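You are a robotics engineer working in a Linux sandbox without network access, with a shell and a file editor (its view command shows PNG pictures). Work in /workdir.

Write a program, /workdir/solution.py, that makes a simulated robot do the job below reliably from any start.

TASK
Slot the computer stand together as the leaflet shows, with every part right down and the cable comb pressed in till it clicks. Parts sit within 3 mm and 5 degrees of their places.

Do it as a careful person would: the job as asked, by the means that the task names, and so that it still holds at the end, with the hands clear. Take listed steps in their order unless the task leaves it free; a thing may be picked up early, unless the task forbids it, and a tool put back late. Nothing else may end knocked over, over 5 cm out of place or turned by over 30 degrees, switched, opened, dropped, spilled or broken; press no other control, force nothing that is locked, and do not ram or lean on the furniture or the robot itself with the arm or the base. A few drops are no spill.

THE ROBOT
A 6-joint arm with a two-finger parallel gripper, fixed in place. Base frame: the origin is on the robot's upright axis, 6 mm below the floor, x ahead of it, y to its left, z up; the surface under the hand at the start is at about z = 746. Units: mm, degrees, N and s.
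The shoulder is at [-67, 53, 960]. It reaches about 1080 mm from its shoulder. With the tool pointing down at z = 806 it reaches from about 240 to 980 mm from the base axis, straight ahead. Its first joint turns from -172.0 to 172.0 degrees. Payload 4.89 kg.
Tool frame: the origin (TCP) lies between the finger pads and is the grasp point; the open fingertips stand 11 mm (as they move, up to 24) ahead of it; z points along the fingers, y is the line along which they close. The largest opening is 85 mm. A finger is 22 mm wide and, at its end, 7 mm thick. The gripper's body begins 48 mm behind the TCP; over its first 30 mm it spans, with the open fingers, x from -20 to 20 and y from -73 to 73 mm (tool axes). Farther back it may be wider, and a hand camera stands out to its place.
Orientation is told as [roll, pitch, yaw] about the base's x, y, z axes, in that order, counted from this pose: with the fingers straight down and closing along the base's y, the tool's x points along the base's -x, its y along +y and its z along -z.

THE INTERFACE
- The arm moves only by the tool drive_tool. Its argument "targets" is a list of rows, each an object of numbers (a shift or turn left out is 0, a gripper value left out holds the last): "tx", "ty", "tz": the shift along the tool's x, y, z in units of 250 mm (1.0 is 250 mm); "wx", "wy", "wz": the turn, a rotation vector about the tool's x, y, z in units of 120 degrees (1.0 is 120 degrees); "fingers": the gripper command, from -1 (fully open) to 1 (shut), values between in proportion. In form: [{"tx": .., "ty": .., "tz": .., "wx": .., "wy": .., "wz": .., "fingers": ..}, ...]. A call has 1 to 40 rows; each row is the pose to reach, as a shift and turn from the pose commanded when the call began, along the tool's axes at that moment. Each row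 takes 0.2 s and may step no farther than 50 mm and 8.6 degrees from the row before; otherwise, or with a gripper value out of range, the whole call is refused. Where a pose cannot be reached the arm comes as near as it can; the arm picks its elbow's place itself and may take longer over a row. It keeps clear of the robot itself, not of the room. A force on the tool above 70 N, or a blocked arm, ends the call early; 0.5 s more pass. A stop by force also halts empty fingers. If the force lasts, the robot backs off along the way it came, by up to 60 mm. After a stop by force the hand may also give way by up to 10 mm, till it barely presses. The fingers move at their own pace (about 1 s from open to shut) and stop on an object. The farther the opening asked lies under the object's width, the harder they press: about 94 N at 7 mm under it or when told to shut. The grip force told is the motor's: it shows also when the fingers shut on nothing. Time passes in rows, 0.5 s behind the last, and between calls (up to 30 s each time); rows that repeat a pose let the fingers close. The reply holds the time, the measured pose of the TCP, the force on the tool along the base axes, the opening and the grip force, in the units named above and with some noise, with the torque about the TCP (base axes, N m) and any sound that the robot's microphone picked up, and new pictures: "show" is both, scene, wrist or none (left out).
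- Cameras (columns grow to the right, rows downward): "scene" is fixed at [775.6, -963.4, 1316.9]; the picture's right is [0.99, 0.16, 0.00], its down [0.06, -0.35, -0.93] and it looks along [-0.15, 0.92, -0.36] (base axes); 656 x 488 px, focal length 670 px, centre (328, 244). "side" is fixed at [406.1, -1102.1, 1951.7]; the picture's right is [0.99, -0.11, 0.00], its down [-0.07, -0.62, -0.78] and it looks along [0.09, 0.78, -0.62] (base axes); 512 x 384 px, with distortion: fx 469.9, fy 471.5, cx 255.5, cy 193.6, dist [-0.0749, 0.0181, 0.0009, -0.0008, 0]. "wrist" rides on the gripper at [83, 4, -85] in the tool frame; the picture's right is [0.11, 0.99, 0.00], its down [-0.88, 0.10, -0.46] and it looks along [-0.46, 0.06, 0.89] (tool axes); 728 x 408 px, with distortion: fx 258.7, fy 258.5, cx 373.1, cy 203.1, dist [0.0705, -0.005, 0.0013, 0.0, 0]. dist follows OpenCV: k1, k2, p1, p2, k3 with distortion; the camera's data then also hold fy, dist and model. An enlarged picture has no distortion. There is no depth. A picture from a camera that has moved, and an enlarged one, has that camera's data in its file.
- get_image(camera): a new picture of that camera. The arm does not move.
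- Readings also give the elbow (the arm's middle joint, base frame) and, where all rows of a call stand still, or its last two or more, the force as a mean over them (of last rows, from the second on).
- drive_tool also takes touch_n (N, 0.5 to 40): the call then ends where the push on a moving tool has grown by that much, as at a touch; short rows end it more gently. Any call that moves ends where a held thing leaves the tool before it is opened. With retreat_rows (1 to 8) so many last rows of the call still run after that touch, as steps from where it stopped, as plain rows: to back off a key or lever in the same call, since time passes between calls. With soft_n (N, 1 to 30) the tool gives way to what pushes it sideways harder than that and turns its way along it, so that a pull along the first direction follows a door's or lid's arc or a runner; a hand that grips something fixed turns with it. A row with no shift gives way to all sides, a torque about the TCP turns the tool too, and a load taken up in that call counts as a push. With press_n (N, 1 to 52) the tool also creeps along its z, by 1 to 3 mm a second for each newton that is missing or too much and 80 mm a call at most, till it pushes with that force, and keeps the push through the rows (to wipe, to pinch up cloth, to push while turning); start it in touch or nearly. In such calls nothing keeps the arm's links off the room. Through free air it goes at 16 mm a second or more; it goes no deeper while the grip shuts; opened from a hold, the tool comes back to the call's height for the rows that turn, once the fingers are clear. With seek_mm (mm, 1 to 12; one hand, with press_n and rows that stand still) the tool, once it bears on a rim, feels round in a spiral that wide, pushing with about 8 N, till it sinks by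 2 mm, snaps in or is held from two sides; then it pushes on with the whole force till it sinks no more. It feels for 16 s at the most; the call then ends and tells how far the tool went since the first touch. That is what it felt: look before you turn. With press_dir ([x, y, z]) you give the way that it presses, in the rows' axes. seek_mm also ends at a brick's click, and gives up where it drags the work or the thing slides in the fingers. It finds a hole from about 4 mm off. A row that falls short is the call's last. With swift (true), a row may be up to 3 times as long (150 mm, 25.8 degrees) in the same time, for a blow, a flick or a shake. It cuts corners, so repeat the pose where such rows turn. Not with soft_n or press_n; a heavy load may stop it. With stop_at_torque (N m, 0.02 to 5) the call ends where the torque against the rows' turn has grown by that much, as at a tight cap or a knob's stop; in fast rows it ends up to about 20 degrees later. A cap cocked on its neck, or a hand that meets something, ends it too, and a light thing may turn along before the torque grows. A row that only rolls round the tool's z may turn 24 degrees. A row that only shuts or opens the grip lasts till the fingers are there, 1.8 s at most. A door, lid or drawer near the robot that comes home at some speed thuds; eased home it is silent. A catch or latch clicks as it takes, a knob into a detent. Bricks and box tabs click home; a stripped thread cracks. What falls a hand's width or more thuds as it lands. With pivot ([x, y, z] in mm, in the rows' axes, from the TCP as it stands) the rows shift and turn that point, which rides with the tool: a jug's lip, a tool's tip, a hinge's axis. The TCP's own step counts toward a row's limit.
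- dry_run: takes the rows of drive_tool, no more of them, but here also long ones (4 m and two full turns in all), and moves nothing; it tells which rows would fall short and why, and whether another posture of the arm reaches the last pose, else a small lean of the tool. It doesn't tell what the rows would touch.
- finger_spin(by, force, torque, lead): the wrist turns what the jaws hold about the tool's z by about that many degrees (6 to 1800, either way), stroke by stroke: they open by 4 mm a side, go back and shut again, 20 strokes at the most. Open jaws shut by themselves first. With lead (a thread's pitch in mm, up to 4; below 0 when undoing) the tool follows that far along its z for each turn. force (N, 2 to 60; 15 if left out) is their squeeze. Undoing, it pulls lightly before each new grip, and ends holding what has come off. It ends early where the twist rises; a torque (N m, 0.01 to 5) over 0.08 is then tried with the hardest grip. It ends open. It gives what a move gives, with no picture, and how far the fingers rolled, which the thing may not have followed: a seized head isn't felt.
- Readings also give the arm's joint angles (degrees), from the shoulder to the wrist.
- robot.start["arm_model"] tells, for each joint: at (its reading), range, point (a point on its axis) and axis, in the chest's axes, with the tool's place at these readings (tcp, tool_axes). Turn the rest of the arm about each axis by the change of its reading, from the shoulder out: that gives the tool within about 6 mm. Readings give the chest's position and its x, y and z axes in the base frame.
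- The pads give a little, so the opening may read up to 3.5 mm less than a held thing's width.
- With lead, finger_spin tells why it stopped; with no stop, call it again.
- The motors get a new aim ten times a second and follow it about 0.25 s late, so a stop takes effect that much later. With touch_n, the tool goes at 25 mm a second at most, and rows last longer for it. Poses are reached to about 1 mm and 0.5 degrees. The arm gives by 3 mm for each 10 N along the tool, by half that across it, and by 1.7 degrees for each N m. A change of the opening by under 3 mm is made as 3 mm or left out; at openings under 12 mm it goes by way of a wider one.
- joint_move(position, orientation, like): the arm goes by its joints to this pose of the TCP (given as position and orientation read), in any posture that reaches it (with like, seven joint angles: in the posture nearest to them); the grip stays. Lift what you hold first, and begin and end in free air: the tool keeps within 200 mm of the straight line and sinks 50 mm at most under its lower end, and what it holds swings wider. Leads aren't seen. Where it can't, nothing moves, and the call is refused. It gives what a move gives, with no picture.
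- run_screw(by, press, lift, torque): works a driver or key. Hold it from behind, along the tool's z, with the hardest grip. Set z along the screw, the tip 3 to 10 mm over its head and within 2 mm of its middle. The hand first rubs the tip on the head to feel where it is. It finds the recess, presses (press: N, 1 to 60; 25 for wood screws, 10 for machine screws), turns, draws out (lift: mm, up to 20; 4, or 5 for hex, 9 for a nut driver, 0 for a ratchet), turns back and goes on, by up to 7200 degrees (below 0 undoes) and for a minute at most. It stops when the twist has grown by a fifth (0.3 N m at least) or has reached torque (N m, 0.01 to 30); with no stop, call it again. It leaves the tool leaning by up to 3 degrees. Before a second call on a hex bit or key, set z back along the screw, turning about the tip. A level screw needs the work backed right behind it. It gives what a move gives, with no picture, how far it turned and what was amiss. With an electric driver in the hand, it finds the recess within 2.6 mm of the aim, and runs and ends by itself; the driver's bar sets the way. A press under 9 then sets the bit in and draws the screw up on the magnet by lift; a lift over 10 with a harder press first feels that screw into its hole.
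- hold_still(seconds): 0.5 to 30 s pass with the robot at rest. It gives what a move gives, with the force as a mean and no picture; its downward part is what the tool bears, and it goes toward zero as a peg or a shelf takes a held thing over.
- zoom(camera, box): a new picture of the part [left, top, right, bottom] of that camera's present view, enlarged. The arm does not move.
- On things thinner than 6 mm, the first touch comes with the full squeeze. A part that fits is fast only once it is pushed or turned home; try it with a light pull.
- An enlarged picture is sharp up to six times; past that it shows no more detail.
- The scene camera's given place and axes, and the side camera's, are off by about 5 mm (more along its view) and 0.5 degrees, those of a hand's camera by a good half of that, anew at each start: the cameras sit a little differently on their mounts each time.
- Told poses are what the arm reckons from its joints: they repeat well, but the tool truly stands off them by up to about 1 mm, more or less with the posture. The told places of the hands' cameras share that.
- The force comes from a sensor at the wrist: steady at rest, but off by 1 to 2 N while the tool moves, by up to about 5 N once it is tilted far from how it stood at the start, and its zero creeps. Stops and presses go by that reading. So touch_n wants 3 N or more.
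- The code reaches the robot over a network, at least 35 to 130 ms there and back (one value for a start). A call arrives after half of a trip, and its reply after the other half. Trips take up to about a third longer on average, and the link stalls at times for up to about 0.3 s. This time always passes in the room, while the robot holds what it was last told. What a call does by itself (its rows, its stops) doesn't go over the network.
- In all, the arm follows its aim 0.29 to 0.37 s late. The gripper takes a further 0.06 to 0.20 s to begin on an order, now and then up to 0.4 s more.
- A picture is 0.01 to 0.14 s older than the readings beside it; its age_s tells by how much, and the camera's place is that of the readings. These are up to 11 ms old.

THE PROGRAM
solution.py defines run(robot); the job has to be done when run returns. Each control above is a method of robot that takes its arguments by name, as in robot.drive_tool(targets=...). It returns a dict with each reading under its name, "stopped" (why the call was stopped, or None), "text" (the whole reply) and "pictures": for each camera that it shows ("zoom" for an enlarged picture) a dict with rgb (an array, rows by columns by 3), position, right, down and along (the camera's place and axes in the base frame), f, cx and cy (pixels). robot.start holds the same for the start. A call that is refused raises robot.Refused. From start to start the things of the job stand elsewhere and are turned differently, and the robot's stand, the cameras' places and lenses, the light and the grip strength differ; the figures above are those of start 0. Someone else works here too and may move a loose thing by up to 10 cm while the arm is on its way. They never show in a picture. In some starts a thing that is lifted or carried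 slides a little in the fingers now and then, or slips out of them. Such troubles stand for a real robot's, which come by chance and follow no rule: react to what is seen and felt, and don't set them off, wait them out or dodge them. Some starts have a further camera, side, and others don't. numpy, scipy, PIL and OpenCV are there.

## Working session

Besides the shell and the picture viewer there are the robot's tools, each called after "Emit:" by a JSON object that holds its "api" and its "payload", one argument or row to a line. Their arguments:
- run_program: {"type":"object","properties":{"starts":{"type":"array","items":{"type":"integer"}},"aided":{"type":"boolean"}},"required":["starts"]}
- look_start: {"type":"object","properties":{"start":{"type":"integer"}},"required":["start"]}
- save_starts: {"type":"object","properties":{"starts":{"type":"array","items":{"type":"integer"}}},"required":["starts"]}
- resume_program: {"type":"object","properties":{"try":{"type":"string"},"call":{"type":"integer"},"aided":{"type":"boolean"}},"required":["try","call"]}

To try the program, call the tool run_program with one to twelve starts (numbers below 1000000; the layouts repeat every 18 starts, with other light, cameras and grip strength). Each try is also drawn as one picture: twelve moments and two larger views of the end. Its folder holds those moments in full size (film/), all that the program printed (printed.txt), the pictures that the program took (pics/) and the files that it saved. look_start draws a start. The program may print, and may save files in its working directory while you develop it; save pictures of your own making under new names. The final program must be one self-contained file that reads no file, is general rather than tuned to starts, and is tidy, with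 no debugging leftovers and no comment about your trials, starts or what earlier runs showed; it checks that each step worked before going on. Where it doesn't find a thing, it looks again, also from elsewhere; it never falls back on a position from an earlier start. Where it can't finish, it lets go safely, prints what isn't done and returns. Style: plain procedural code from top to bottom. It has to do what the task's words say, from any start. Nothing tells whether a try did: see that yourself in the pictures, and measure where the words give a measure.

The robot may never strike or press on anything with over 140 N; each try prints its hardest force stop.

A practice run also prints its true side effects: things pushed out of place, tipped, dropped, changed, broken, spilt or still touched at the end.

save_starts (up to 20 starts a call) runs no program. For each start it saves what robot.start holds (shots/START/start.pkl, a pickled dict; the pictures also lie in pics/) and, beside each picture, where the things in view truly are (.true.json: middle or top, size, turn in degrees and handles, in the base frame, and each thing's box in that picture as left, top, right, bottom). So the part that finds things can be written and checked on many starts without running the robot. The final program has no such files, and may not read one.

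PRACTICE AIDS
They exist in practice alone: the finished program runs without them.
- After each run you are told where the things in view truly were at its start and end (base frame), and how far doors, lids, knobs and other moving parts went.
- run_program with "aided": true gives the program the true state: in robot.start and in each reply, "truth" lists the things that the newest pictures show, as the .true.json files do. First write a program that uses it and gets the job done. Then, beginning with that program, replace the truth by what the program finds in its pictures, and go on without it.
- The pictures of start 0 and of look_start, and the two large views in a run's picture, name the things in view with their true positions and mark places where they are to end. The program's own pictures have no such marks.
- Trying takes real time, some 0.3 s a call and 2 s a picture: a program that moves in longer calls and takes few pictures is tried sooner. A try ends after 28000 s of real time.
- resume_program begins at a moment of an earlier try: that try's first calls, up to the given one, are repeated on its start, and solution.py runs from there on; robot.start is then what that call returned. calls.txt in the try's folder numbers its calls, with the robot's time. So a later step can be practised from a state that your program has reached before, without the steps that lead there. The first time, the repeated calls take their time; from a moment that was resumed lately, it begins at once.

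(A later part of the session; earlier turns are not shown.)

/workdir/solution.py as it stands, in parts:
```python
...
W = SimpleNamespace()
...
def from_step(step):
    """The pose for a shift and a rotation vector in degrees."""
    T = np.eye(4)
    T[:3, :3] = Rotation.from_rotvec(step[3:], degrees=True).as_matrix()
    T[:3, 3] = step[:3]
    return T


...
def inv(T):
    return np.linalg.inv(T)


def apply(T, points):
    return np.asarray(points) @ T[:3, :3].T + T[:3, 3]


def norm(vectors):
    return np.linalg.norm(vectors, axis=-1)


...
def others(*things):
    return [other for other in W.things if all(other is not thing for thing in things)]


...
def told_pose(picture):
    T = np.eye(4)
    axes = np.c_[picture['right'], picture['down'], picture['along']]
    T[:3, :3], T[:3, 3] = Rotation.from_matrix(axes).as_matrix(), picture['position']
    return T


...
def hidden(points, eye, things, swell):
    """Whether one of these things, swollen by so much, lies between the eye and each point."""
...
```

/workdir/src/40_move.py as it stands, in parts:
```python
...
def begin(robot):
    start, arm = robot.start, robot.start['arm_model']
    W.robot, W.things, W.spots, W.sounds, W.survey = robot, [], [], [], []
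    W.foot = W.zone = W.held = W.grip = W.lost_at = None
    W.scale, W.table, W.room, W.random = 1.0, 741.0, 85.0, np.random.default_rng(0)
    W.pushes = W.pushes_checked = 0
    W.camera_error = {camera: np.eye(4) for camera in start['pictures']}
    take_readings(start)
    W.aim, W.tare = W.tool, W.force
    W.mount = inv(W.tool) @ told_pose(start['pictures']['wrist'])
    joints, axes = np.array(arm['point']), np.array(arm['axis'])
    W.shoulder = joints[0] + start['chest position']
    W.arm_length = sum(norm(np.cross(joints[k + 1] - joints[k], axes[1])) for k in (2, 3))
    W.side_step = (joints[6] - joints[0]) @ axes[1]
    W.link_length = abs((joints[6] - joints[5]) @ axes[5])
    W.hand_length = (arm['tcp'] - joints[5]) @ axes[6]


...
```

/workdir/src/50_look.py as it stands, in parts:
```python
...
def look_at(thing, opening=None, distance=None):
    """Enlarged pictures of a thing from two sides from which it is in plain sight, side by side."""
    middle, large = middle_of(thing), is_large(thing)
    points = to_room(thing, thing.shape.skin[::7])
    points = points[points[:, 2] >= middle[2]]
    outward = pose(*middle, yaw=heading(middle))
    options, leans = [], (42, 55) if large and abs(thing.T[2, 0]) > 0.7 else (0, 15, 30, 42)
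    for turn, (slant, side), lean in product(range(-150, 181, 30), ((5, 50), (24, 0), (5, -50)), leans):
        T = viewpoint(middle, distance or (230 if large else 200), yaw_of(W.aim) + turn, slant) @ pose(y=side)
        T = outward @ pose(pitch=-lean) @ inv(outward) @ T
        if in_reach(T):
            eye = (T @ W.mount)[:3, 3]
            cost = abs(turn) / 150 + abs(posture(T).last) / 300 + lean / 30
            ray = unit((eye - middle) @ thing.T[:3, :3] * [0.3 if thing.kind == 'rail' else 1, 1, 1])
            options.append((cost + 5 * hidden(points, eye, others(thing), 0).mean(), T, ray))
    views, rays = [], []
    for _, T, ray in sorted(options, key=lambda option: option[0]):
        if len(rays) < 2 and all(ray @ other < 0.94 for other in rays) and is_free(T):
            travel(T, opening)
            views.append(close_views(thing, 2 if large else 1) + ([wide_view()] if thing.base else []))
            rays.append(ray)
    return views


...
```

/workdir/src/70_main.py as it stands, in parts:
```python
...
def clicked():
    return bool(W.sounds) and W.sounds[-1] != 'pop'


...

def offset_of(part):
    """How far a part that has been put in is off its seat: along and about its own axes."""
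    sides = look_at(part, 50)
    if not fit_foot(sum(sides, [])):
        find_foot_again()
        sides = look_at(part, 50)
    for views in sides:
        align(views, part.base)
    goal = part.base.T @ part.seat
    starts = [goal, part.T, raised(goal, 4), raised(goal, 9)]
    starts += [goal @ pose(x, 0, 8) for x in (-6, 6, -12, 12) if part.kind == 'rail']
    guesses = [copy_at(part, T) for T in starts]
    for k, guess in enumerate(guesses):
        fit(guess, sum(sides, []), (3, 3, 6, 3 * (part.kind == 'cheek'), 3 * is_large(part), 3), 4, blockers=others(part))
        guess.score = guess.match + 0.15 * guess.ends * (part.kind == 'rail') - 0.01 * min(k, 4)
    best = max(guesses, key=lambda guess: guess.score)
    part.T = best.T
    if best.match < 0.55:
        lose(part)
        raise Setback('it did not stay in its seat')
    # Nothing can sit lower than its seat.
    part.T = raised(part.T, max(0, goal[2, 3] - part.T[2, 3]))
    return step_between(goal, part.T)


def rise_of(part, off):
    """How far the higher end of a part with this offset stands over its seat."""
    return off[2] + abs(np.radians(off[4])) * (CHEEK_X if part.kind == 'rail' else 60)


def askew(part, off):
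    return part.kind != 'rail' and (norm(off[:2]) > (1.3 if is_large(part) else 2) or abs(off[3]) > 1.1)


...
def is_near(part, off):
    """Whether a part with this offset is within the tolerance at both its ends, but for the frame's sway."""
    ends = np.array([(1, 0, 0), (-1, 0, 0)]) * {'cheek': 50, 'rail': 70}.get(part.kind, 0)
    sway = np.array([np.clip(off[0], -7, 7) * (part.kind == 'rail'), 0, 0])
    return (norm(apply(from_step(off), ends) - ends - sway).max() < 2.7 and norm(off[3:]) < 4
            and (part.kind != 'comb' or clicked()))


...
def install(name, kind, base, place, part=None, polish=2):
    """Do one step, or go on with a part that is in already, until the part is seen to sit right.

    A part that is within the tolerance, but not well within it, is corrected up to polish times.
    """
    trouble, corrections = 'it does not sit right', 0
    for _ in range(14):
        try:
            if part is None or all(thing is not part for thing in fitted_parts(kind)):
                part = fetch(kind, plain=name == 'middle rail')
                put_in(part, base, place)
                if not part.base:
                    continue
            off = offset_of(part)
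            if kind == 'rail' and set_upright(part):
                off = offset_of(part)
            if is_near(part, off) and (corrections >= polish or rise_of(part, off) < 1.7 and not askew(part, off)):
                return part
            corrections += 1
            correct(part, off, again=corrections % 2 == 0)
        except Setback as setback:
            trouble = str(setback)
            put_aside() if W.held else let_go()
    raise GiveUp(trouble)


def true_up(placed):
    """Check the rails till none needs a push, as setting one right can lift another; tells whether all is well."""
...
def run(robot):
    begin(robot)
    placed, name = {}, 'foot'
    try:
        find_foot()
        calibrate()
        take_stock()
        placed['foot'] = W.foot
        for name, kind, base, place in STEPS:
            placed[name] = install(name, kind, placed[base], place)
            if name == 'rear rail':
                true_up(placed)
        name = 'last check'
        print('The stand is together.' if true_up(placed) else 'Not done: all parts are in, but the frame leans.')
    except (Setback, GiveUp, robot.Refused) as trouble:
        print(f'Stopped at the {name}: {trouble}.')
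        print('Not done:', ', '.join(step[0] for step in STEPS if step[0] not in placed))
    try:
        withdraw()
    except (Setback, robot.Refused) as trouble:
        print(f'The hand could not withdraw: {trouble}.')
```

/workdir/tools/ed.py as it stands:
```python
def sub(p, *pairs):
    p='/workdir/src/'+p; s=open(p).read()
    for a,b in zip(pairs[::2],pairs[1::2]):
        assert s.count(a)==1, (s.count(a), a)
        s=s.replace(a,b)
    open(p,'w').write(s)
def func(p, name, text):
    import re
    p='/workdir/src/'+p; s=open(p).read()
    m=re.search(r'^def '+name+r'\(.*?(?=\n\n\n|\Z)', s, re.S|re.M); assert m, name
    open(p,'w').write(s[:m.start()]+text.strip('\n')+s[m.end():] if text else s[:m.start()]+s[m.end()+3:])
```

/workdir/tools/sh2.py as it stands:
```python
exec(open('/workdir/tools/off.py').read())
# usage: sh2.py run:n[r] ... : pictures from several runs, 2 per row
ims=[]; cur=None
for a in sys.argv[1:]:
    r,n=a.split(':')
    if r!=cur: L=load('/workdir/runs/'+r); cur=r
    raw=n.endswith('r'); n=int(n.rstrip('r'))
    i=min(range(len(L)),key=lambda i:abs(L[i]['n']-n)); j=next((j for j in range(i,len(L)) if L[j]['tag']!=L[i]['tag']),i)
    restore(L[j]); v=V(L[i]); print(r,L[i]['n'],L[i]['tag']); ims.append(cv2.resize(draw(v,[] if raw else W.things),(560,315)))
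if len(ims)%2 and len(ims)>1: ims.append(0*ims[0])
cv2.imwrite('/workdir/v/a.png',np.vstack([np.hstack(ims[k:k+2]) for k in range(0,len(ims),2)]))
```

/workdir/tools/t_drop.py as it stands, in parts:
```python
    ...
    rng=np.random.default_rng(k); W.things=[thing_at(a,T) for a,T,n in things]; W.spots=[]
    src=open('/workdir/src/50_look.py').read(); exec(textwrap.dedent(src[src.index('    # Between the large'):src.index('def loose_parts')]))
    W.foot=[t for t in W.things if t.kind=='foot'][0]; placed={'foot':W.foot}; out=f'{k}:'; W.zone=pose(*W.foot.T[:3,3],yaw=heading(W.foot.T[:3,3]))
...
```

```bash
cd /workdir && grep "refit rail" runs/051_start119/dbg.txt | cut -c1-120; for r in 121 122 104 123; do grep -E "calibrate|VERDICT" runs/051_start$r/dbg.txt | cut -c1-170; grep "offset_of rail" runs/051_start$r/dbg.txt | tail -7 | sed -E 's/ l[0-9]+ s[0-9.]+//; s/offset_of //' | cut -c1-130; done
```

```text
564       refit rail(790,234,796 l0 s0.00 m0.91 h0.83 e0.90 true-0-1+1)
599       refit rail(791,234,796 l0 s0.00 m0.91 h0.83 e0.90 true-1-1+1)
632       refit rail(715,345,842 l0 s0.00 m0.89 h0.00 e0.90 true-0-1+0)
665       refit rail(716,345,842 l0 s0.00 m0.89 h0.00 e0.90 true-1-1+0)
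27 calibrate foot(612,392,745 l0 s0.00 m0.86 h0.90 e0.97 true+1+1+1) s1.068 [ 1.2  2.  -1.3  0.3  0.1 -0.2]
691 VERDICT 10 worst 1.5
491     rail(650,454,852 m0.83 h0.87 e0.50 true+2+0-1) -> [ 0.  -0.   1.4  0.   0.3  0.1]
507     rail(613,391,826 m0.88 h0.03 e0.50 true+0+1-0) -> [-0.9  0.1 -0.   0.   0.   0. ]
515     rail(574,330,801 m0.88 h0.90 e0.50 true+1+1+1) -> [ 0.4  0.5  0.1 -0.   0.   0. ]
523     rail(650,453,853 m0.83 h0.87 e0.50 true+2+1-2) -> [-0.3 -0.1  2.  -0.   0.3  0. ]
665     rail(613,391,826 m0.88 h0.03 e0.50 true+0+1+0) -> [-0.6  0.1 -0.  -0.  -0.1 -0. ]
681     rail(574,330,801 m0.88 h0.90 e0.50 true+1+1+0) -> [ 0.3  0.3 -0.   0.   0.   0.1]
689     rail(650,454,851 m0.83 h0.87 e0.50 true+1+0+0) -> [-0.3  0.3  0.   0.  -0.1  0.1]
26 calibrate foot(470,474,750 l0 s0.00 m0.95 h0.91 e0.98 true+0+1-0) s1.072 [-0.  -1.8  2.   0.1 -0.2 -0.2]
800 VERDICT 10 worst 1.1
708     rail(472,474,831 m0.90 h0.00 e0.90 true-1+2+0) -> [-4.2 -0.  -0.   0.   0.3  0.2]
758     rail(472,474,831 m0.90 h0.00 e0.90 true-0+1-0) -> [-1.2 -0.3 -0.  -0.  -0.2  0. ]
766     rail(427,417,807 m0.83 h0.87 e0.84 true+1-1-1) -> [ 1.5  0.1  0.7 -0.  -0.4 -0.1]
774     rail(514,534,858 m0.81 h0.83 e0.90 true-0+0-2) -> [-1.  -0.3  1.3  0.   0.  -0. ]
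782     rail(473,474,831 m0.90 h0.00 e0.90 true-1+1-0) -> [-1.5 -0.2 -0.   0.  -0.1  0.1]
790     rail(428,416,807 m0.83 h0.87 e0.84 true+0-0-1) -> [ 1.1  0.   0.7 -0.  -0.4 -0.1]
798     rail(514,534,857 m0.81 h0.83 e0.90 true-0+0-1) -> [-1.  -0.4  0.8  0.  -0.3 -0.1]
26 calibrate foot(470,474,750 l0 s0.00 m0.94 h0.83 e0.96 true-0+1-0) s1.072 [ 2.2  2.4  0.   0.3  0.1 -0.1]
951 VERDICT 10 worst 1.1
875     rail(471,475,832 m0.91 h0.06 e0.87 true+0-0-1) -> [ 0.4 -0.3  0.2 -0.  -0.1  0. ]
883     rail(428,416,807 m0.86 h0.88 e0.89 true+0+1-1) -> [-0.5  0.3  0.   0.  -0.1  0. ]
891     rail(514,533,858 m0.86 h0.78 e0.90 true-0+1-2) -> [-0.7  0.2  1.5  0.   0.2 -0. ]
917     rail(514,534,858 m0.86 h0.78 e0.90 true-0+0-2) -> [-1.   0.2  1.3 -0.  -0.3  0.1]
933     rail(470,476,832 m0.91 h0.06 e0.87 true+1-1-1) -> [-3.1 -0.4 -0.  -0.   0.1 -0. ]
941     rail(428,416,807 m0.86 h0.88 e0.89 true-0+1-1) -> [-1.1  0.3  0.   0.  -0.3  0. ]
949     rail(514,534,856 m0.86 h0.78 e0.90 true+0-0-0) -> [ 0.1 -0.2  0.   0.   0.6 -0.1]
26 calibrate foot(689,379,749 l0 s0.00 m0.92 h0.81 e0.97 true-1-0+0) s1.075 [ 0.6  0.6  3.5  0.2 -0.1 -0.2]
627 VERDICT 10 worst 1.7
542     rail(691,378,830 m0.92 h0.01 e0.89 true-2+2-0) -> [-1.7 -0.1  0.6 -0.  -0.3  0. ]
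558     rail(640,325,805 m0.88 h0.93 e0.90 true-2+1-0) -> [ 0.4 -0.2  0.3  0.   0.4  0.1]
566     rail(740,432,856 m0.89 h0.85 e0.90 true-1+1-1) -> [-1.3 -0.5  1.1 -0.  -0.5  0. ]
593     rail(740,433,855 m0.89 h0.85 e0.90 true-1-0-0) -> [-0.1 -0.5  0.1 -0.   0.2 -0. ]
609     rail(691,379,830 m0.92 h0.01 e0.89 true-2+1-0) -> [-1.4 -0.  -0.  -0.  -0.  -0. ]
617     rail(640,326,805 m0.88 h0.93 e0.90 true-2+0-0) -> [ 0.2 -0.1  0.3  0.   0.1  0. ]
625     rail(739,433,855 m0.89 h0.85 e0.90 true+0-0-0) -> [ 0.8  0.2  0.  -0.   0.4  0.2]
```

```bash
cd /workdir && python3 tools/sh2.py 051_start121:517 051_start121:521 051_start121:518 051_start121:522 051_start121:519 051_start121:523
```

```text
051_start121 517 true_up/install/offset_of
051_start121 521 true_up/install/offset_of
051_start121 518 true_up/install/offset_of
051_start121 522 true_up/install/offset_of
051_start121 519 true_up/install/offset_of
051_start121 523 true_up/install/offset_of
```

View /workdir/v/a.png

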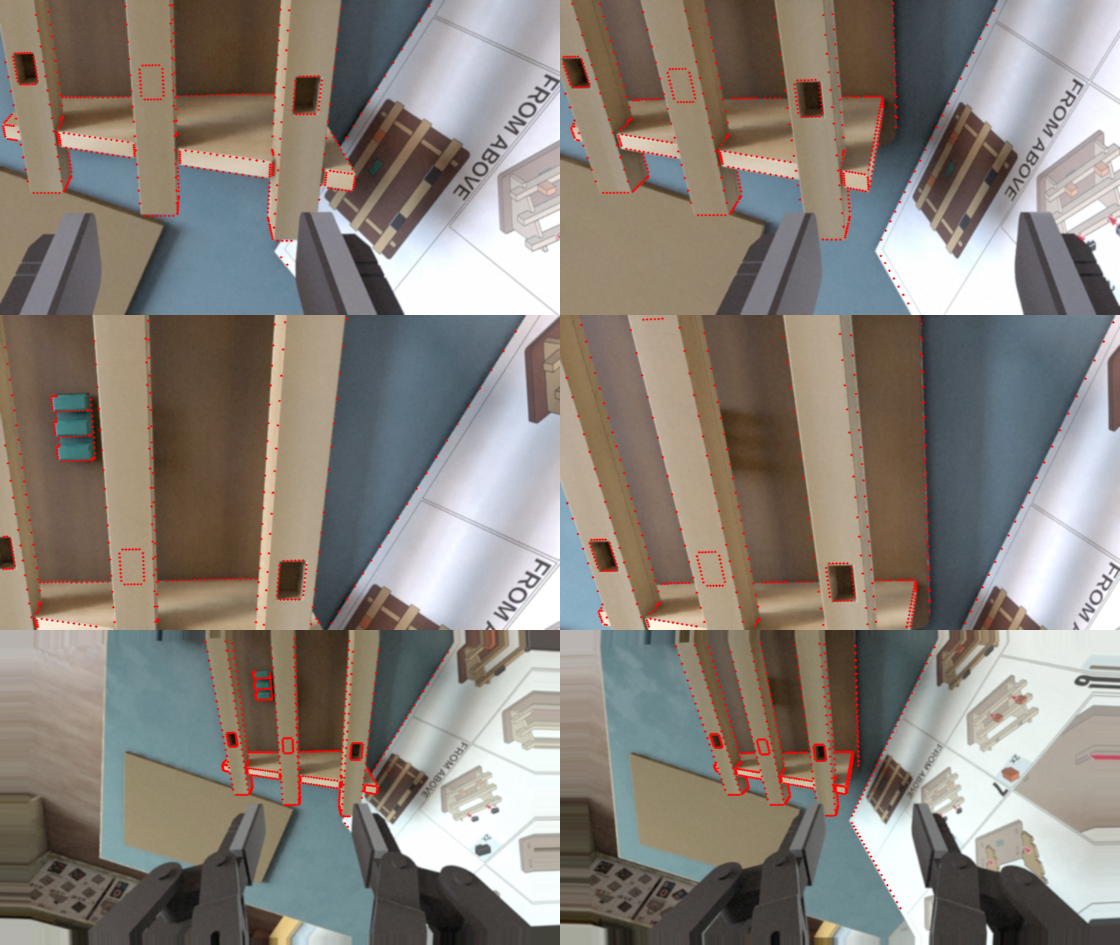

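```bash
cd /workdir && cat > /tmp/e1.py <<'E'
exec(open('/workdir/tools/ed.py').read())
sub('50_look.py',
"""    for turn, (slant, side), lean in product(range(-150, 181, 30), ((5, 50), (24, 0), (5, -50)), leans):
""","""    sides = ((3, 62), (29, 0), (3, -62)) if large else ((5, 50), (24, 0), (5, -50))
    for turn, (slant, side), lean in product(range(-150, 181, 30), sides, leans):
""",
"""            options.append((cost + 5 * hidden(points, eye, others(thing), 0).mean(), T, ray))
""","""            local = apply(inv(T @ W.mount), points)
            cost += 3 * np.any(np.abs(local[:, :2]) > local[:, 2:] * W.field, axis=1).mean()
            options.append((cost + 5 * hidden(points, eye, others(thing), 0).mean(), T, ray))
""")
sub('40_move.py',
"""    W.mount = inv(W.tool) @ told_pose(start['pictures']['wrist'])
""","""    lens = start['pictures']['wrist']
    W.mount, W.field = inv(W.tool) @ told_pose(lens), 0.9 * np.array([lens['cx'], lens['cy']]) / lens['f']
""",
"    W.pushes = W.pushes_checked = 0\n","    W.pushes, W.pushes_checked, W.doubtful = 0, 0, set()\n")
func('70_main.py','is_near','''def miss_of(part, off):
    """How far a part with this offset is from its seat at its worse end, but for the frame's sway."""
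    if part.kind == 'comb' and not clicked():
        return np.inf
    ends = np.array([(1, 0, 0), (-1, 0, 0)]) * {'cheek': 50, 'rail': 70}.get(part.kind, 0)
    sway = np.array([np.clip(off[0], -7, 7) * (part.kind == 'rail'), 0, 0])
    return max(norm(apply(from_step(off), ends) - ends - sway).max(), norm(off[3:]) / 1.5)
''')
sub('70_main.py',
"""    A part that is within the tolerance, but not well within it, is corrected up to polish times.
""","""    A part that is within the tolerance, but not well within it, is corrected up to polish times.
    One that stays at the edge of the tolerance is noted as doubtful.
""",
"""            if is_near(part, off) and (corrections >= polish or rise_of(part, off) < 1.7 and not askew(part, off)):
                return part
""","""            miss, neat = miss_of(part, off), rise_of(part, off) < 1.7 and not askew(part, off)
            if miss < 2.7 and (neat or corrections >= polish) or miss < 3.6 and corrections >= 3:
                W.doubtful = W.doubtful - {name} if miss < 3 else W.doubtful | {name}
                return part
""",
"""        print('The stand is together.' if true_up(placed) else 'Not done: all parts are in, but the frame leans.')
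""","""        if true_up(placed) and not W.doubtful:
            print('The stand is together.')
        else:
            print('All parts are in, but this may not sit right:', ', '.join(sorted(W.doubtful)) or 'the frame')
""")
E
python3 /tmp/e1.py && grep -n "is_near" src/*.py dev/*.py tools/*.py; sh tools/b.sh && python3 -c "import ast;ast.parse(open('solution.py').read())"
```

```text
(no output)
```

Emit:
{"api": "run_program", "payload": {
  "starts": [120,126,127,128,129,130,131,132,133,134,135,136],
  "aided": true
}}

```text
start 120: the program ran to its end; ended at 747 s after 533 calls; force stops 0; side effects: none; picture: runs/053_start120/film.png
truly, at the start (base frame, mm): stand foot middle [579.0, 300.0, 754.0], turned 35.0 degrees; side cheek middle [333.0, 598.0, 808.0], turned -23.0 degrees; side cheek middle [378.0, 578.0, 808.0], turned -23.0 degrees; slotted rail middle [821.0, 62.0, 765.0], turned -151.0 degrees; plain rail middle [790.0, 100.0, 765.0], turned 26.0 degrees; slotted rail middle [741.0, 174.0, 765.0], turned 24.0 degrees; front stop middle [264.0, 413.0, 765.0], turned -115.0 degrees; front stop middle [479.0, 536.0, 771.0], turned 157.0 degrees; rest pad middle [373.0, 311.0, 756.0], turned 85.0 degrees; rest pad middle [424.0, 559.0, 762.0], turned 157.0 degrees; cable comb middle [513.0, 645.0, 771.0], turned 85.0 degrees; cheek rack middle [410.0, 565.0, 753.0], turned -23.0 degrees; door lever middle [-244.0, 615.0, 1026.0], turned to -0.0 degrees (shut 0.0, open 40.0)
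truly, at the end (base frame, mm): stand foot middle [579.0, 301.0, 754.0], turned 36.0 degrees; side cheek middle [502.0, 247.0, 809.0], turned 36.0 degrees; side cheek middle [655.0, 356.0, 809.0], turned 35.0 degrees; slotted rail middle [540.0, 356.0, 851.0], turned -144.0 degrees; plain rail middle [578.0, 301.0, 828.0], turned 36.0 degrees; slotted rail middle [618.0, 246.0, 806.0], turned 36.0 degrees; front stop middle [573.0, 215.0, 827.0], turned -144.0 degrees; front stop middle [662.0, 278.0, 827.0], turned -144.0 degrees; rest pad middle [495.0, 325.0, 864.0], turned 36.0 degrees; rest pad middle [584.0, 388.0, 864.0], turned -144.0 degrees; cable comb middle [599.0, 273.0, 765.0], turned 36.0 degrees; cheek rack middle [410.0, 565.0, 753.0], turned -23.0 degrees; computer stand leaflet middle [812.0, 552.0, 878.0], turned -38.0 degrees
truly, parts that move: door lever turns from 0 (shut) to 40 (open) degrees: -0 at the start, -0 to -0 on the way, -0 at the end
The stand is together.

start 126: the program ran to its end; ended at 736 s after 494 calls; force stops 0; side effects: none; picture: runs/053_start126/film.png
truly, at the start (base frame, mm): stand foot middle [674.0, 251.0, 755.0], turned -63.0 degrees; side cheek middle [429.0, 586.0, 813.0], turned -52.0 degrees; side cheek middle [461.0, 545.0, 813.0], turned -52.0 degrees; slotted rail middle [827.0, 33.0, 767.0], turned -140.0 degrees; plain rail middle [800.0, 88.0, 767.0], turned 39.0 degrees; slotted rail middle [881.0, -13.0, 767.0], turned -125.0 degrees; front stop middle [688.0, 537.0, 767.0], turned -115.0 degrees; front stop middle [533.0, 453.0, 773.0], turned -55.0 degrees; rest pad middle [371.0, 397.0, 757.0], turned -7.0 degrees; rest pad middle [494.0, 503.0, 764.0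], turned 128.0 degrees; cable comb middle [705.0, 360.0, 774.0], turned 121.0 degrees; cheek rack middle [484.0, 515.0, 754.0], turned -52.0 degrees
truly, at the end (base frame, mm): stand foot middle [674.0, 251.0, 755.0], turned -63.0 degrees; side cheek middle [720.0, 162.0, 814.0], turned -63.0 degrees; side cheek middle [628.0, 341.0, 814.0], turned -63.0 degrees; slotted rail middle [610.0, 219.0, 810.0], turned 117.0 degrees; plain rail middle [674.0, 252.0, 834.0], turned -63.0 degrees; slotted rail middle [738.0, 284.0, 859.0], turned 117.0 degrees; front stop middle [584.0, 271.0, 833.0], turned -63.0 degrees; front stop middle [637.0, 168.0, 833.0], turned -63.0 degrees; rest pad middle [712.0, 336.0, 872.0], turned -63.0 degrees; rest pad middle [764.0, 232.0, 872.0], turned 117.0 degrees; cable comb middle [641.0, 235.0, 767.0], turned 117.0 degrees; computer stand leaflet middle [919.0, 397.0, 878.0], turned -52.0 degrees; cheek rack middle [484.0, 515.0, 754.0], turned -52.0 degrees; rail board middle [844.0, 30.0, 750.0], turned -44.0 degrees
The stand is together.

start 127: the program ran to its end; ended at 1510 s after 992 calls; force stops 0; side effects: none; picture: runs/053_start127/film.png
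truly, at the start (base frame, mm): stand foot middle [603.0, 426.0, 739.0], turned -73.0 degrees; side cheek middle [380.0, 729.0, 794.0], turned -68.0 degrees; side cheek middle [399.0, 683.0, 794.0], turned -68.0 degrees; slotted rail middle [794.0, 148.0, 750.0], turned -152.0 degrees; plain rail middle [754.0, 208.0, 750.0], turned -157.0 degrees; slotted rail middle [758.0, 261.0, 750.0], turned 18.0 degrees; front stop middle [408.0, 401.0, 751.0], turned -12.0 degrees; front stop middle [440.0, 581.0, 757.0], turned 112.0 degrees; rest pad middle [577.0, 803.0, 742.0], turned -123.0 degrees; rest pad middle [418.0, 637.0, 748.0], turned 112.0 degrees; cable comb middle [609.0, 595.0, 741.0], turned -99.0 degrees; rail board middle [775.0, 211.0, 735.0], turned -65.0 degrees
truly, at the end (base frame, mm): stand foot middle [614.0, 414.0, 739.0], turned -72.0 degrees; side cheek middle [586.0, 503.0, 795.0], turned -72.0 degrees; side cheek middle [643.0, 322.0, 795.0], turned -72.0 degrees; slotted rail middle [794.0, 148.0, 750.0], turned -152.0 degrees; plain rail middle [615.0, 412.0, 818.0], turned -72.0 degrees; slotted rail middle [758.0, 261.0, 750.0], turned 18.0 degrees; front stop middle [408.0, 401.0, 751.0], turned -12.0 degrees; front stop middle [440.0, 581.0, 757.0], turned 112.0 degrees; rest pad middle [577.0, 803.0, 742.0], turned -123.0 degrees; rest pad middle [418.0, 637.0, 748.0], turned 112.0 degrees; cable comb middle [581.0, 404.0, 751.0], turned -72.0 degrees; rail board middle [775.0, 211.0, 735.0], turned -65.0 degrees
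Stopped at the middle rail: it does not sit right.
Not done: middle rail, front rail, rear rail, first stop, second stop, first pad, second pad

start 128: the program ran to its end; ended at 1589 s after 1129 calls; force stops 0; side effects: none; picture: runs/053_start128/film.png
truly, at the start (base frame, mm): stand foot middle [592.0, 427.0, 753.0], turned 138.0 degrees; side cheek middle [277.0, 668.0, 805.0], turned -43.0 degrees; side cheek middle [311.0, 636.0, 805.0], turned -43.0 degrees; slotted rail middle [790.0, 156.0, 764.0], turned -134.0 degrees; plain rail middle [686.0, 247.0, 764.0], turned 46.0 degrees; slotted rail middle [725.0, 206.0, 764.0], turned -143.0 degrees; front stop middle [418.0, 330.0, 764.0], turned 106.0 degrees; front stop middle [387.0, 566.0, 770.0], turned 137.0 degrees; rest pad middle [141.0, 647.0, 756.0], turned -146.0 degrees; rest pad middle [346.0, 604.0, 761.0], turned 137.0 degrees; cable comb middle [403.0, 419.0, 755.0], turned 98.0 degrees; cheek rack middle [335.0, 613.0, 753.0], turned -43.0 degrees
truly, at the end (base frame, mm): stand foot middle [593.0, 429.0, 753.0], turned 138.0 degrees; side cheek middle [527.0, 489.0, 806.0], turned 138.0 degrees; side cheek middle [659.0, 370.0, 806.0], turned 138.0 degrees; slotted rail middle [551.0, 382.0, 846.0], turned 138.0 degrees; plain rail middle [593.0, 430.0, 824.0], turned -42.0 degrees; slotted rail middle [636.0, 477.0, 803.0], turned 138.0 degrees; front stop middle [675.0, 443.0, 823.0], turned -41.0 degrees; front stop middle [598.0, 511.0, 823.0], turned 138.0 degrees; rest pad middle [512.0, 417.0, 858.0], turned 138.0 degrees; rest pad middle [589.0, 348.0, 858.0], turned -42.0 degrees; cable comb middle [615.0, 454.0, 764.0], turned -42.0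 degrees; computer stand leaflet middle [735.0, 635.0, 878.0], turned -40.0 degrees; cheek rack middle [335.0, 614.0, 753.0], turned -43.0 degrees; rail board middle [732.0, 213.0, 749.0], turned -41.0 degrees
The stand is together.

start 129: the program ran to its end; ended at 697 s after 487 calls; force stops 0; side effects: none; picture: runs/053_start129/film.png
truly, at the start (base frame, mm): stand foot middle [546.0, 414.0, 742.0], turned -48.0 degrees; side cheek middle [228.0, 664.0, 797.0], turned -43.0 degrees; side cheek middle [264.0, 631.0, 797.0], turned -43.0 degrees; slotted rail middle [703.0, 215.0, 754.0], turned -145.0 degrees; plain rail middle [652.0, 244.0, 754.0], turned -146.0 degrees; slotted rail middle [744.0, 145.0, 754.0], turned -142.0 degrees; front stop middle [455.0, 752.0, 753.0], turned -5.0 degrees; front stop middle [344.0, 556.0, 759.0], turned 137.0 degrees; rest pad middle [325.0, 345.0, 745.0], turned 159.0 degrees; rest pad middle [301.0, 597.0, 750.0], turned 137.0 degrees; cable comb middle [360.0, 459.0, 744.0], turned 38.0 degrees; computer stand leaflet middle [724.0, 629.0, 866.0], turned -49.0 degrees; rail board middle [700.0, 205.0, 738.0], turned -47.0 degrees; cheek rack middle [290.0, 607.0, 742.0], turned -43.0 degrees
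truly, at the end (base frame, mm): stand foot middle [546.0, 414.0, 742.0], turned -48.0 degrees; side cheek middle [609.0, 344.0, 798.0], turned -48.0 degrees; side cheek middle [483.0, 484.0, 798.0], turned -48.0 degrees; slotted rail middle [496.0, 369.0, 794.0], turned 132.0 degrees; plain rail middle [546.0, 414.0, 817.0], turned 132.0 degrees; slotted rail middle [597.0, 459.0, 840.0], turned 132.0 degrees; front stop middle [459.0, 410.0, 816.0], turned -48.0 degrees; front stop middle [532.0, 329.0, 816.0], turned -48.0 degrees; rest pad middle [633.0, 418.0, 853.0], turned 132.0 degrees; rest pad middle [560.0, 500.0, 853.0], turned -48.0 degrees; cable comb middle [520.0, 391.0, 754.0], turned -48.0 degrees; computer stand leaflet middle [724.0, 629.0, 866.0], turned -49.0 degrees; rail board middle [700.0, 205.0, 738.0], turned -47.0 degrees; cheek rack middle [290.0, 607.0, 742.0], turned -43.0 degrees
The stand is together.

start 130: the program ran to its end; ended at 1056 s after 716 calls; force stops 0; side effects: none; picture: runs/053_start130/film.png
truly, at the start (base frame, mm): stand foot middle [638.0, 378.0, 755.0], turned -72.0 degrees; side cheek middle [351.0, 603.0, 807.0], turned -46.0 degrees; side cheek middle [384.0, 569.0, 807.0], turned -46.0 degrees; slotted rail middle [815.0, 136.0, 766.0], turned -120.0 degrees; plain rail middle [777.0, 160.0, 766.0], turned 66.0 degrees; slotted rail middle [854.0, 96.0, 766.0], turned 54.0 degrees; front stop middle [476.0, 313.0, 766.0], turned -17.0 degrees; front stop middle [458.0, 494.0, 771.0], turned 134.0 degrees; rest pad middle [626.0, 659.0, 757.0], turned 123.0 degrees; rest pad middle [418.0, 535.0, 763.0], turned 134.0 degrees; cable comb middle [703.0, 454.0, 772.0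], turned 1.0 degrees; rail board middle [815.0, 136.0, 750.0], turned -36.0 degrees
truly, at the end (base frame, mm): stand foot middle [638.0, 378.0, 755.0], turned -72.0 degrees; side cheek middle [610.0, 464.0, 808.0], turned -72.0 degrees; side cheek middle [667.0, 292.0, 808.0], turned -72.0 degrees; slotted rail middle [577.0, 358.0, 805.0], turned -72.0 degrees; plain rail middle [639.0, 378.0, 827.0], turned -72.0 degrees; slotted rail middle [700.0, 398.0, 849.0], turned 108.0 degrees; front stop middle [561.0, 407.0, 826.0], turned 108.0 degrees; front stop middle [593.0, 308.0, 826.0], turned 109.0 degrees; rest pad middle [716.0, 348.0, 861.0], turned -72.0 degrees; rest pad middle [684.0, 448.0, 861.0], turned -72.0 degrees; cable comb middle [607.0, 368.0, 766.0], turned 108.0 degrees; cheek rack middle [409.0, 544.0, 754.0], turned -45.0 degrees; rail board middle [815.0, 136.0, 750.0], turned -36.0 degrees
The stand is together.

start 131: the program ran to its end; ended at 719 s after 486 calls; force stops 0; side effects: none; picture: runs/053_start131/film.png
truly, at the start (base frame, mm): stand foot middle [650.0, 233.0, 751.0], turned -149.0 degrees; side cheek middle [510.0, 591.0, 809.0], turned -75.0 degrees; side cheek middle [523.0, 540.0, 809.0], turned -75.0 degrees; slotted rail middle [781.0, 14.0, 763.0], turned -133.0 degrees; plain rail middle [736.0, 68.0, 763.0], turned 44.0 degrees; slotted rail middle [831.0, -29.0, 763.0], turned 37.0 degrees; front stop middle [544.0, 673.0, 763.0], turned -163.0 degrees; front stop middle [552.0, 429.0, 769.0], turned 105.0 degrees; rest pad middle [336.0, 557.0, 754.0], turned 79.0 degrees; rest pad middle [536.0, 489.0, 760.0], turned -79.0 degrees; cable comb middle [795.0, 346.0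, 753.0], turned 83.0 degrees; cheek rack middle [532.0, 505.0, 750.0], turned -75.0 degrees
truly, at the end (base frame, mm): stand foot middle [650.0, 234.0, 751.0], turned -149.0 degrees; side cheek middle [735.0, 285.0, 810.0], turned -149.0 degrees; side cheek middle [565.0, 183.0, 810.0], turned -149.0 degrees; slotted rail middle [614.0, 295.0, 806.0], turned -149.0 degrees; plain rail middle [650.0, 234.0, 830.0], turned 31.0 degrees; slotted rail middle [687.0, 173.0, 854.0], turned 31.0 degrees; front stop middle [564.0, 266.0, 829.0], turned -149.0 degrees; front stop middle [663.0, 324.0, 829.0], turned 31.0 degrees; rest pad middle [638.0, 143.0, 868.0], turned 30.0 degrees; rest pad middle [736.0, 203.0, 868.0], turned -149.0 degrees; cable comb middle [631.0, 265.0, 763.0], turned 31.0 degrees; rail board middle [798.0, 0.0, 746.0], turned -45.0 degrees
truly, parts that move: door lever turns from 0 (shut) to 40 (open) degrees: -0 at the start, -0 to -0 on the way, -0 at the end
The stand is together.

start 132: the program ran to its end; ended at 791 s after 517 calls; force stops 0; side effects: none; picture: runs/053_start132/film.png
truly, at the start (base frame, mm): stand foot middle [460.0, 680.0, 757.0], turned 66.0 degrees; side cheek middle [150.0, 891.0, 813.0], turned -45.0 degrees; side cheek middle [185.0, 855.0, 813.0], turned -45.0 degrees; slotted rail middle [676.0, 535.0, 769.0], turned -110.0 degrees; plain rail middle [730.0, 506.0, 769.0], turned -109.0 degrees; slotted rail middle [596.0, 543.0, 769.0], turned 86.0 degrees; front stop middle [81.0, 699.0, 769.0], turned -87.0 degrees; front stop middle [263.0, 776.0, 775.0], turned 135.0 degrees; rest pad middle [164.0, 654.0, 760.0], turned -16.0 degrees; rest pad middle [220.0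, 819.0, 766.0], turned 135.0 degrees; cable comb middle [279.0, 612.0, 759.0], turned 44.0 degrees; rail board middle [656.0, 535.0, 753.0], turned -21.0 degrees
truly, at the end (base frame, mm): stand foot middle [460.0, 680.0, 757.0], turned 66.0 degrees; side cheek middle [421.0, 593.0, 814.0], turned 66.0 degrees; side cheek middle [499.0, 768.0, 814.0], turned 66.0 degrees; slotted rail middle [398.0, 708.0, 857.0], turned -114.0 degrees; plain rail middle [460.0, 680.0, 833.0], turned -114.0 degrees; slotted rail middle [522.0, 653.0, 810.0], turned 66.0 degrees; front stop middle [500.0, 602.0, 832.0], turned -114.0 degrees; front stop middle [545.0, 703.0, 832.0], turned 66.0 degrees; rest pad middle [376.0, 658.0, 870.0], turned 66.0 degrees; rest pad middle [420.0, 759.0, 870.0], turned 66.0 degrees; cable comb middle [492.0, 666.0, 769.0], turned 66.0 degrees; cheek rack middle [210.0, 830.0, 757.0], turned -45.0 degrees
The stand is together.

start 133: the program ran to its end; ended at 879 s after 597 calls; force stops 0; side effects: none; picture: runs/053_start133/film.png
truly, at the start (base frame, mm): stand foot middle [642.0, 401.0, 751.0], turned -61.0 degrees; side cheek middle [443.0, 722.0, 810.0], turned -64.0 degrees; side cheek middle [466.0, 674.0, 810.0], turned -64.0 degrees; slotted rail middle [824.0, 163.0, 763.0], turned 31.0 degrees; plain rail middle [835.0, 123.0, 763.0], turned -152.0 degrees; slotted rail middle [789.0, 202.0, 763.0], turned -147.0 degrees; front stop middle [368.0, 782.0, 763.0], turned 36.0 degrees; front stop middle [518.0, 568.0, 770.0], turned 116.0 degrees; rest pad middle [282.0, 726.0, 754.0], turned -79.0 degrees; rest pad middle [490.0, 626.0, 760.0], turned 116.0 degrees; cable comb middle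 [606.0, 603.0, 770.0], turned -152.0 degrees; cheek rack middle [483.0, 640.0, 751.0], turned -64.0 degrees
truly, at the end (base frame, mm): stand foot middle [643.0, 402.0, 751.0], turned -61.0 degrees; side cheek middle [693.0, 313.0, 811.0], turned -61.0 degrees; side cheek middle [593.0, 490.0, 811.0], turned -61.0 degrees; slotted rail middle [706.0, 438.0, 857.0], turned -61.0 degrees; plain rail middle [643.0, 402.0, 832.0], turned -61.0 degrees; slotted rail middle [580.0, 366.0, 807.0], turned -61.0 degrees; front stop middle [550.0, 418.0, 831.0], turned -61.0 degrees; front stop middle [608.0, 315.0, 831.0], turned -61.0 degrees; rest pad middle [677.0, 489.0, 871.0], turned 119.0 degrees; rest pad middle [735.0, 387.0, 871.0], turned -61.0 degrees; cable comb middle [610.0, 383.0, 764.0], turned 119.0 degrees; cheek rack middle [483.0, 640.0, 751.0], turned -64.0 degrees
The stand is together.

start 134: the program ran to its end; ended at 1161 s after 634 calls; force stops 0; side effects: none; picture: runs/053_start134/film.png
truly, at the start (base frame, mm): stand foot middle [598.0, 347.0, 757.0], turned -58.0 degrees; side cheek middle [399.0, 628.0, 809.0], turned -63.0 degrees; side cheek middle [420.0, 586.0, 809.0], turned -63.0 degrees; slotted rail middle [779.0, 73.0, 769.0], turned -142.0 degrees; plain rail middle [726.0, 145.0, 769.0], turned 33.0 degrees; slotted rail middle [811.0, 39.0, 769.0], turned -148.0 degrees; front stop middle [353.0, 372.0, 768.0], turned 133.0 degrees; front stop middle [466.0, 493.0, 773.0], turned 117.0 degrees; rest pad middle [452.0, 223.0, 759.0], turned -98.0 degrees; rest pad middle [441.0, 543.0, 765.0], turned 117.0 degrees; cable comb middle [509.0, 387.0, 774.0], turned -76.0 degrees; rail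 board middle [786.0, 89.0, 753.0], turned -55.0 degrees
truly, at the end (base frame, mm): stand foot middle [598.0, 346.0, 757.0], turned -58.0 degrees; side cheek middle [645.0, 270.0, 810.0], turned -58.0 degrees; side cheek middle [551.0, 423.0, 810.0], turned -58.0 degrees; slotted rail middle [390.0, 462.0, 887.0], turned 93.0 degrees; plain rail middle [598.0, 346.0, 828.0], turned -58.0 degrees; slotted rail middle [543.0, 312.0, 806.0], turned 122.0 degrees; front stop middle [353.0, 372.0, 768.0], turned 133.0 degrees; front stop middle [466.0, 493.0, 773.0], turned 117.0 degrees; rest pad middle [452.0, 223.0, 759.0], turned -98.0 degrees; rest pad middle [441.0, 543.0, 765.0], turned 117.0 degrees; cable comb middle [570.0, 329.0, 768.0], turned 122.0 degrees; cheek rack middle [435.0, 556.0, 756.0], turned -63.0 degrees; computer stand leaflet middle [824.0, 526.0, 881.0], turned -54.0 degrees
truly, parts that move: door lever turns from 0 (shut) to 40 (open) degrees: -0 at the start, -0 to -0 on the way, -0 at the end
Stopped at the rear rail: it was not found.
Not done: rear rail, first stop, second stop, first pad, second pad

start 135: the program ran to its end; ended at 875 s after 625 calls; force stops 0; side effects: none; picture: runs/053_start135/film.png
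truly, at the start (base frame, mm): stand foot middle [643.0, 499.0, 753.0], turned -19.0 degrees; side cheek middle [334.0, 714.0, 809.0], turned -25.0 degrees; side cheek middle [380.0, 693.0, 809.0], turned -25.0 degrees; slotted rail middle [875.0, 342.0, 764.0], turned 60.0 degrees; plain rail middle [933.0, 309.0, 764.0], turned -116.0 degrees; slotted rail middle [817.0, 381.0, 764.0], turned -115.0 degrees; front stop middle [215.0, 750.0, 764.0], turned 110.0 degrees; front stop middle [481.0, 646.0, 770.0], turned 157.0 degrees; rest pad middle [604.0, 336.0, 755.0], turned -30.0 degrees; rest pad middle [426.0, 672.0, 761.0], turned 155.0 degrees; cable comb middle [527.0, 470.0, 771.0], turned -7.0 degrees; door lever middle [-202.0, 700.0, 1025.0], turned to -0.0 degrees (shut 0.0, open 40.0); cheek rack middle [412.0, 678.0, 752.0], turned -25.0 degrees
truly, at the end (base frame, mm): stand foot middle [643.0, 502.0, 753.0], turned -19.0 degrees; side cheek middle [735.0, 470.0, 810.0], turned -19.0 degrees; side cheek middle [553.0, 533.0, 810.0], turned -19.0 degrees; slotted rail middle [666.0, 567.0, 853.0], turned -19.0 degrees; plain rail middle [644.0, 502.0, 829.0], turned 161.0 degrees; slotted rail middle [621.0, 437.0, 806.0], turned 161.0 degrees; front stop middle [568.0, 455.0, 828.0], turned -19.0 degrees; front stop middle [673.0, 419.0, 828.0], turned 161.0 degrees; rest pad middle [718.0, 549.0, 866.0], turned -19.0 degrees; rest pad middle [613.0, 585.0, 866.0], turned 161.0 degrees; cable comb middle [632.0, 468.0, 764.0], turned -19.0 degrees; cheek rack middle [412.0, 678.0, 752.0], turned -25.0 degrees
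truly, parts that move: door lever turns from 0 (shut) to 40 (open) degrees: -0 at the start, -0 to -0 on the way, -0 at the end
The stand is together.

start 136: the program ran to its end; ended at 1074 s after 738 calls; force stops 0; side effects: none; picture: runs/053_start136/film.png
truly, at the start (base frame, mm): stand foot middle [435.0, 515.0, 751.0], turned -49.0 degrees; side cheek middle [174.0, 786.0, 809.0], turned -47.0 degrees; side cheek middle [210.0, 747.0, 809.0], turned -47.0 degrees; slotted rail middle [694.0, 289.0, 763.0], turned 30.0 degrees; plain rail middle [658.0, 316.0, 763.0], turned 27.0 degrees; slotted rail middle [591.0, 376.0, 763.0], turned -144.0 degrees; front stop middle [131.0, 573.0, 763.0], turned -136.0 degrees; front stop middle [289.0, 661.0, 769.0], turned 133.0 degrees; rest pad middle [87.0, 617.0, 753.0], turned 96.0 degrees; rest pad middle [246.0, 708.0, 760.0], turned 133.0 degrees; cable comb middle [327.0, 561.0, 770.0], turned -52.0 degrees; rail board middle [648.0, 318.0, 746.0], turned -57.0 degrees; cheek rack middle [235.0, 720.0, 750.0], turned -47.0 degrees
truly, at the end (base frame, mm): stand foot middle [436.0, 516.0, 751.0], turned -48.0 degrees; side cheek middle [369.0, 591.0, 810.0], turned -48.0 degrees; side cheek middle [503.0, 440.0, 810.0], turned -48.0 degrees; slotted rail middle [490.0, 564.0, 855.0], turned 132.0 degrees; plain rail middle [436.0, 516.0, 831.0], turned 132.0 degrees; slotted rail middle [382.0, 467.0, 806.0], turned 132.0 degrees; front stop middle [343.0, 511.0, 830.0], turned -48.0 degrees; front stop middle [421.0, 424.0, 830.0], turned -48.0 degrees; rest pad middle [452.0, 607.0, 869.0], turned 131.0 degrees; rest pad middle [529.0, 520.0, 869.0], turned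 -48.0 degrees; cable comb middle [408.0, 491.0, 763.0], turned -49.0 degrees; computer stand leaflet middle [582.0, 745.0, 874.0], turned -43.0 degrees; cheek rack middle [235.0, 720.0, 750.0], turned -47.0 degrees
The stand is together.
```

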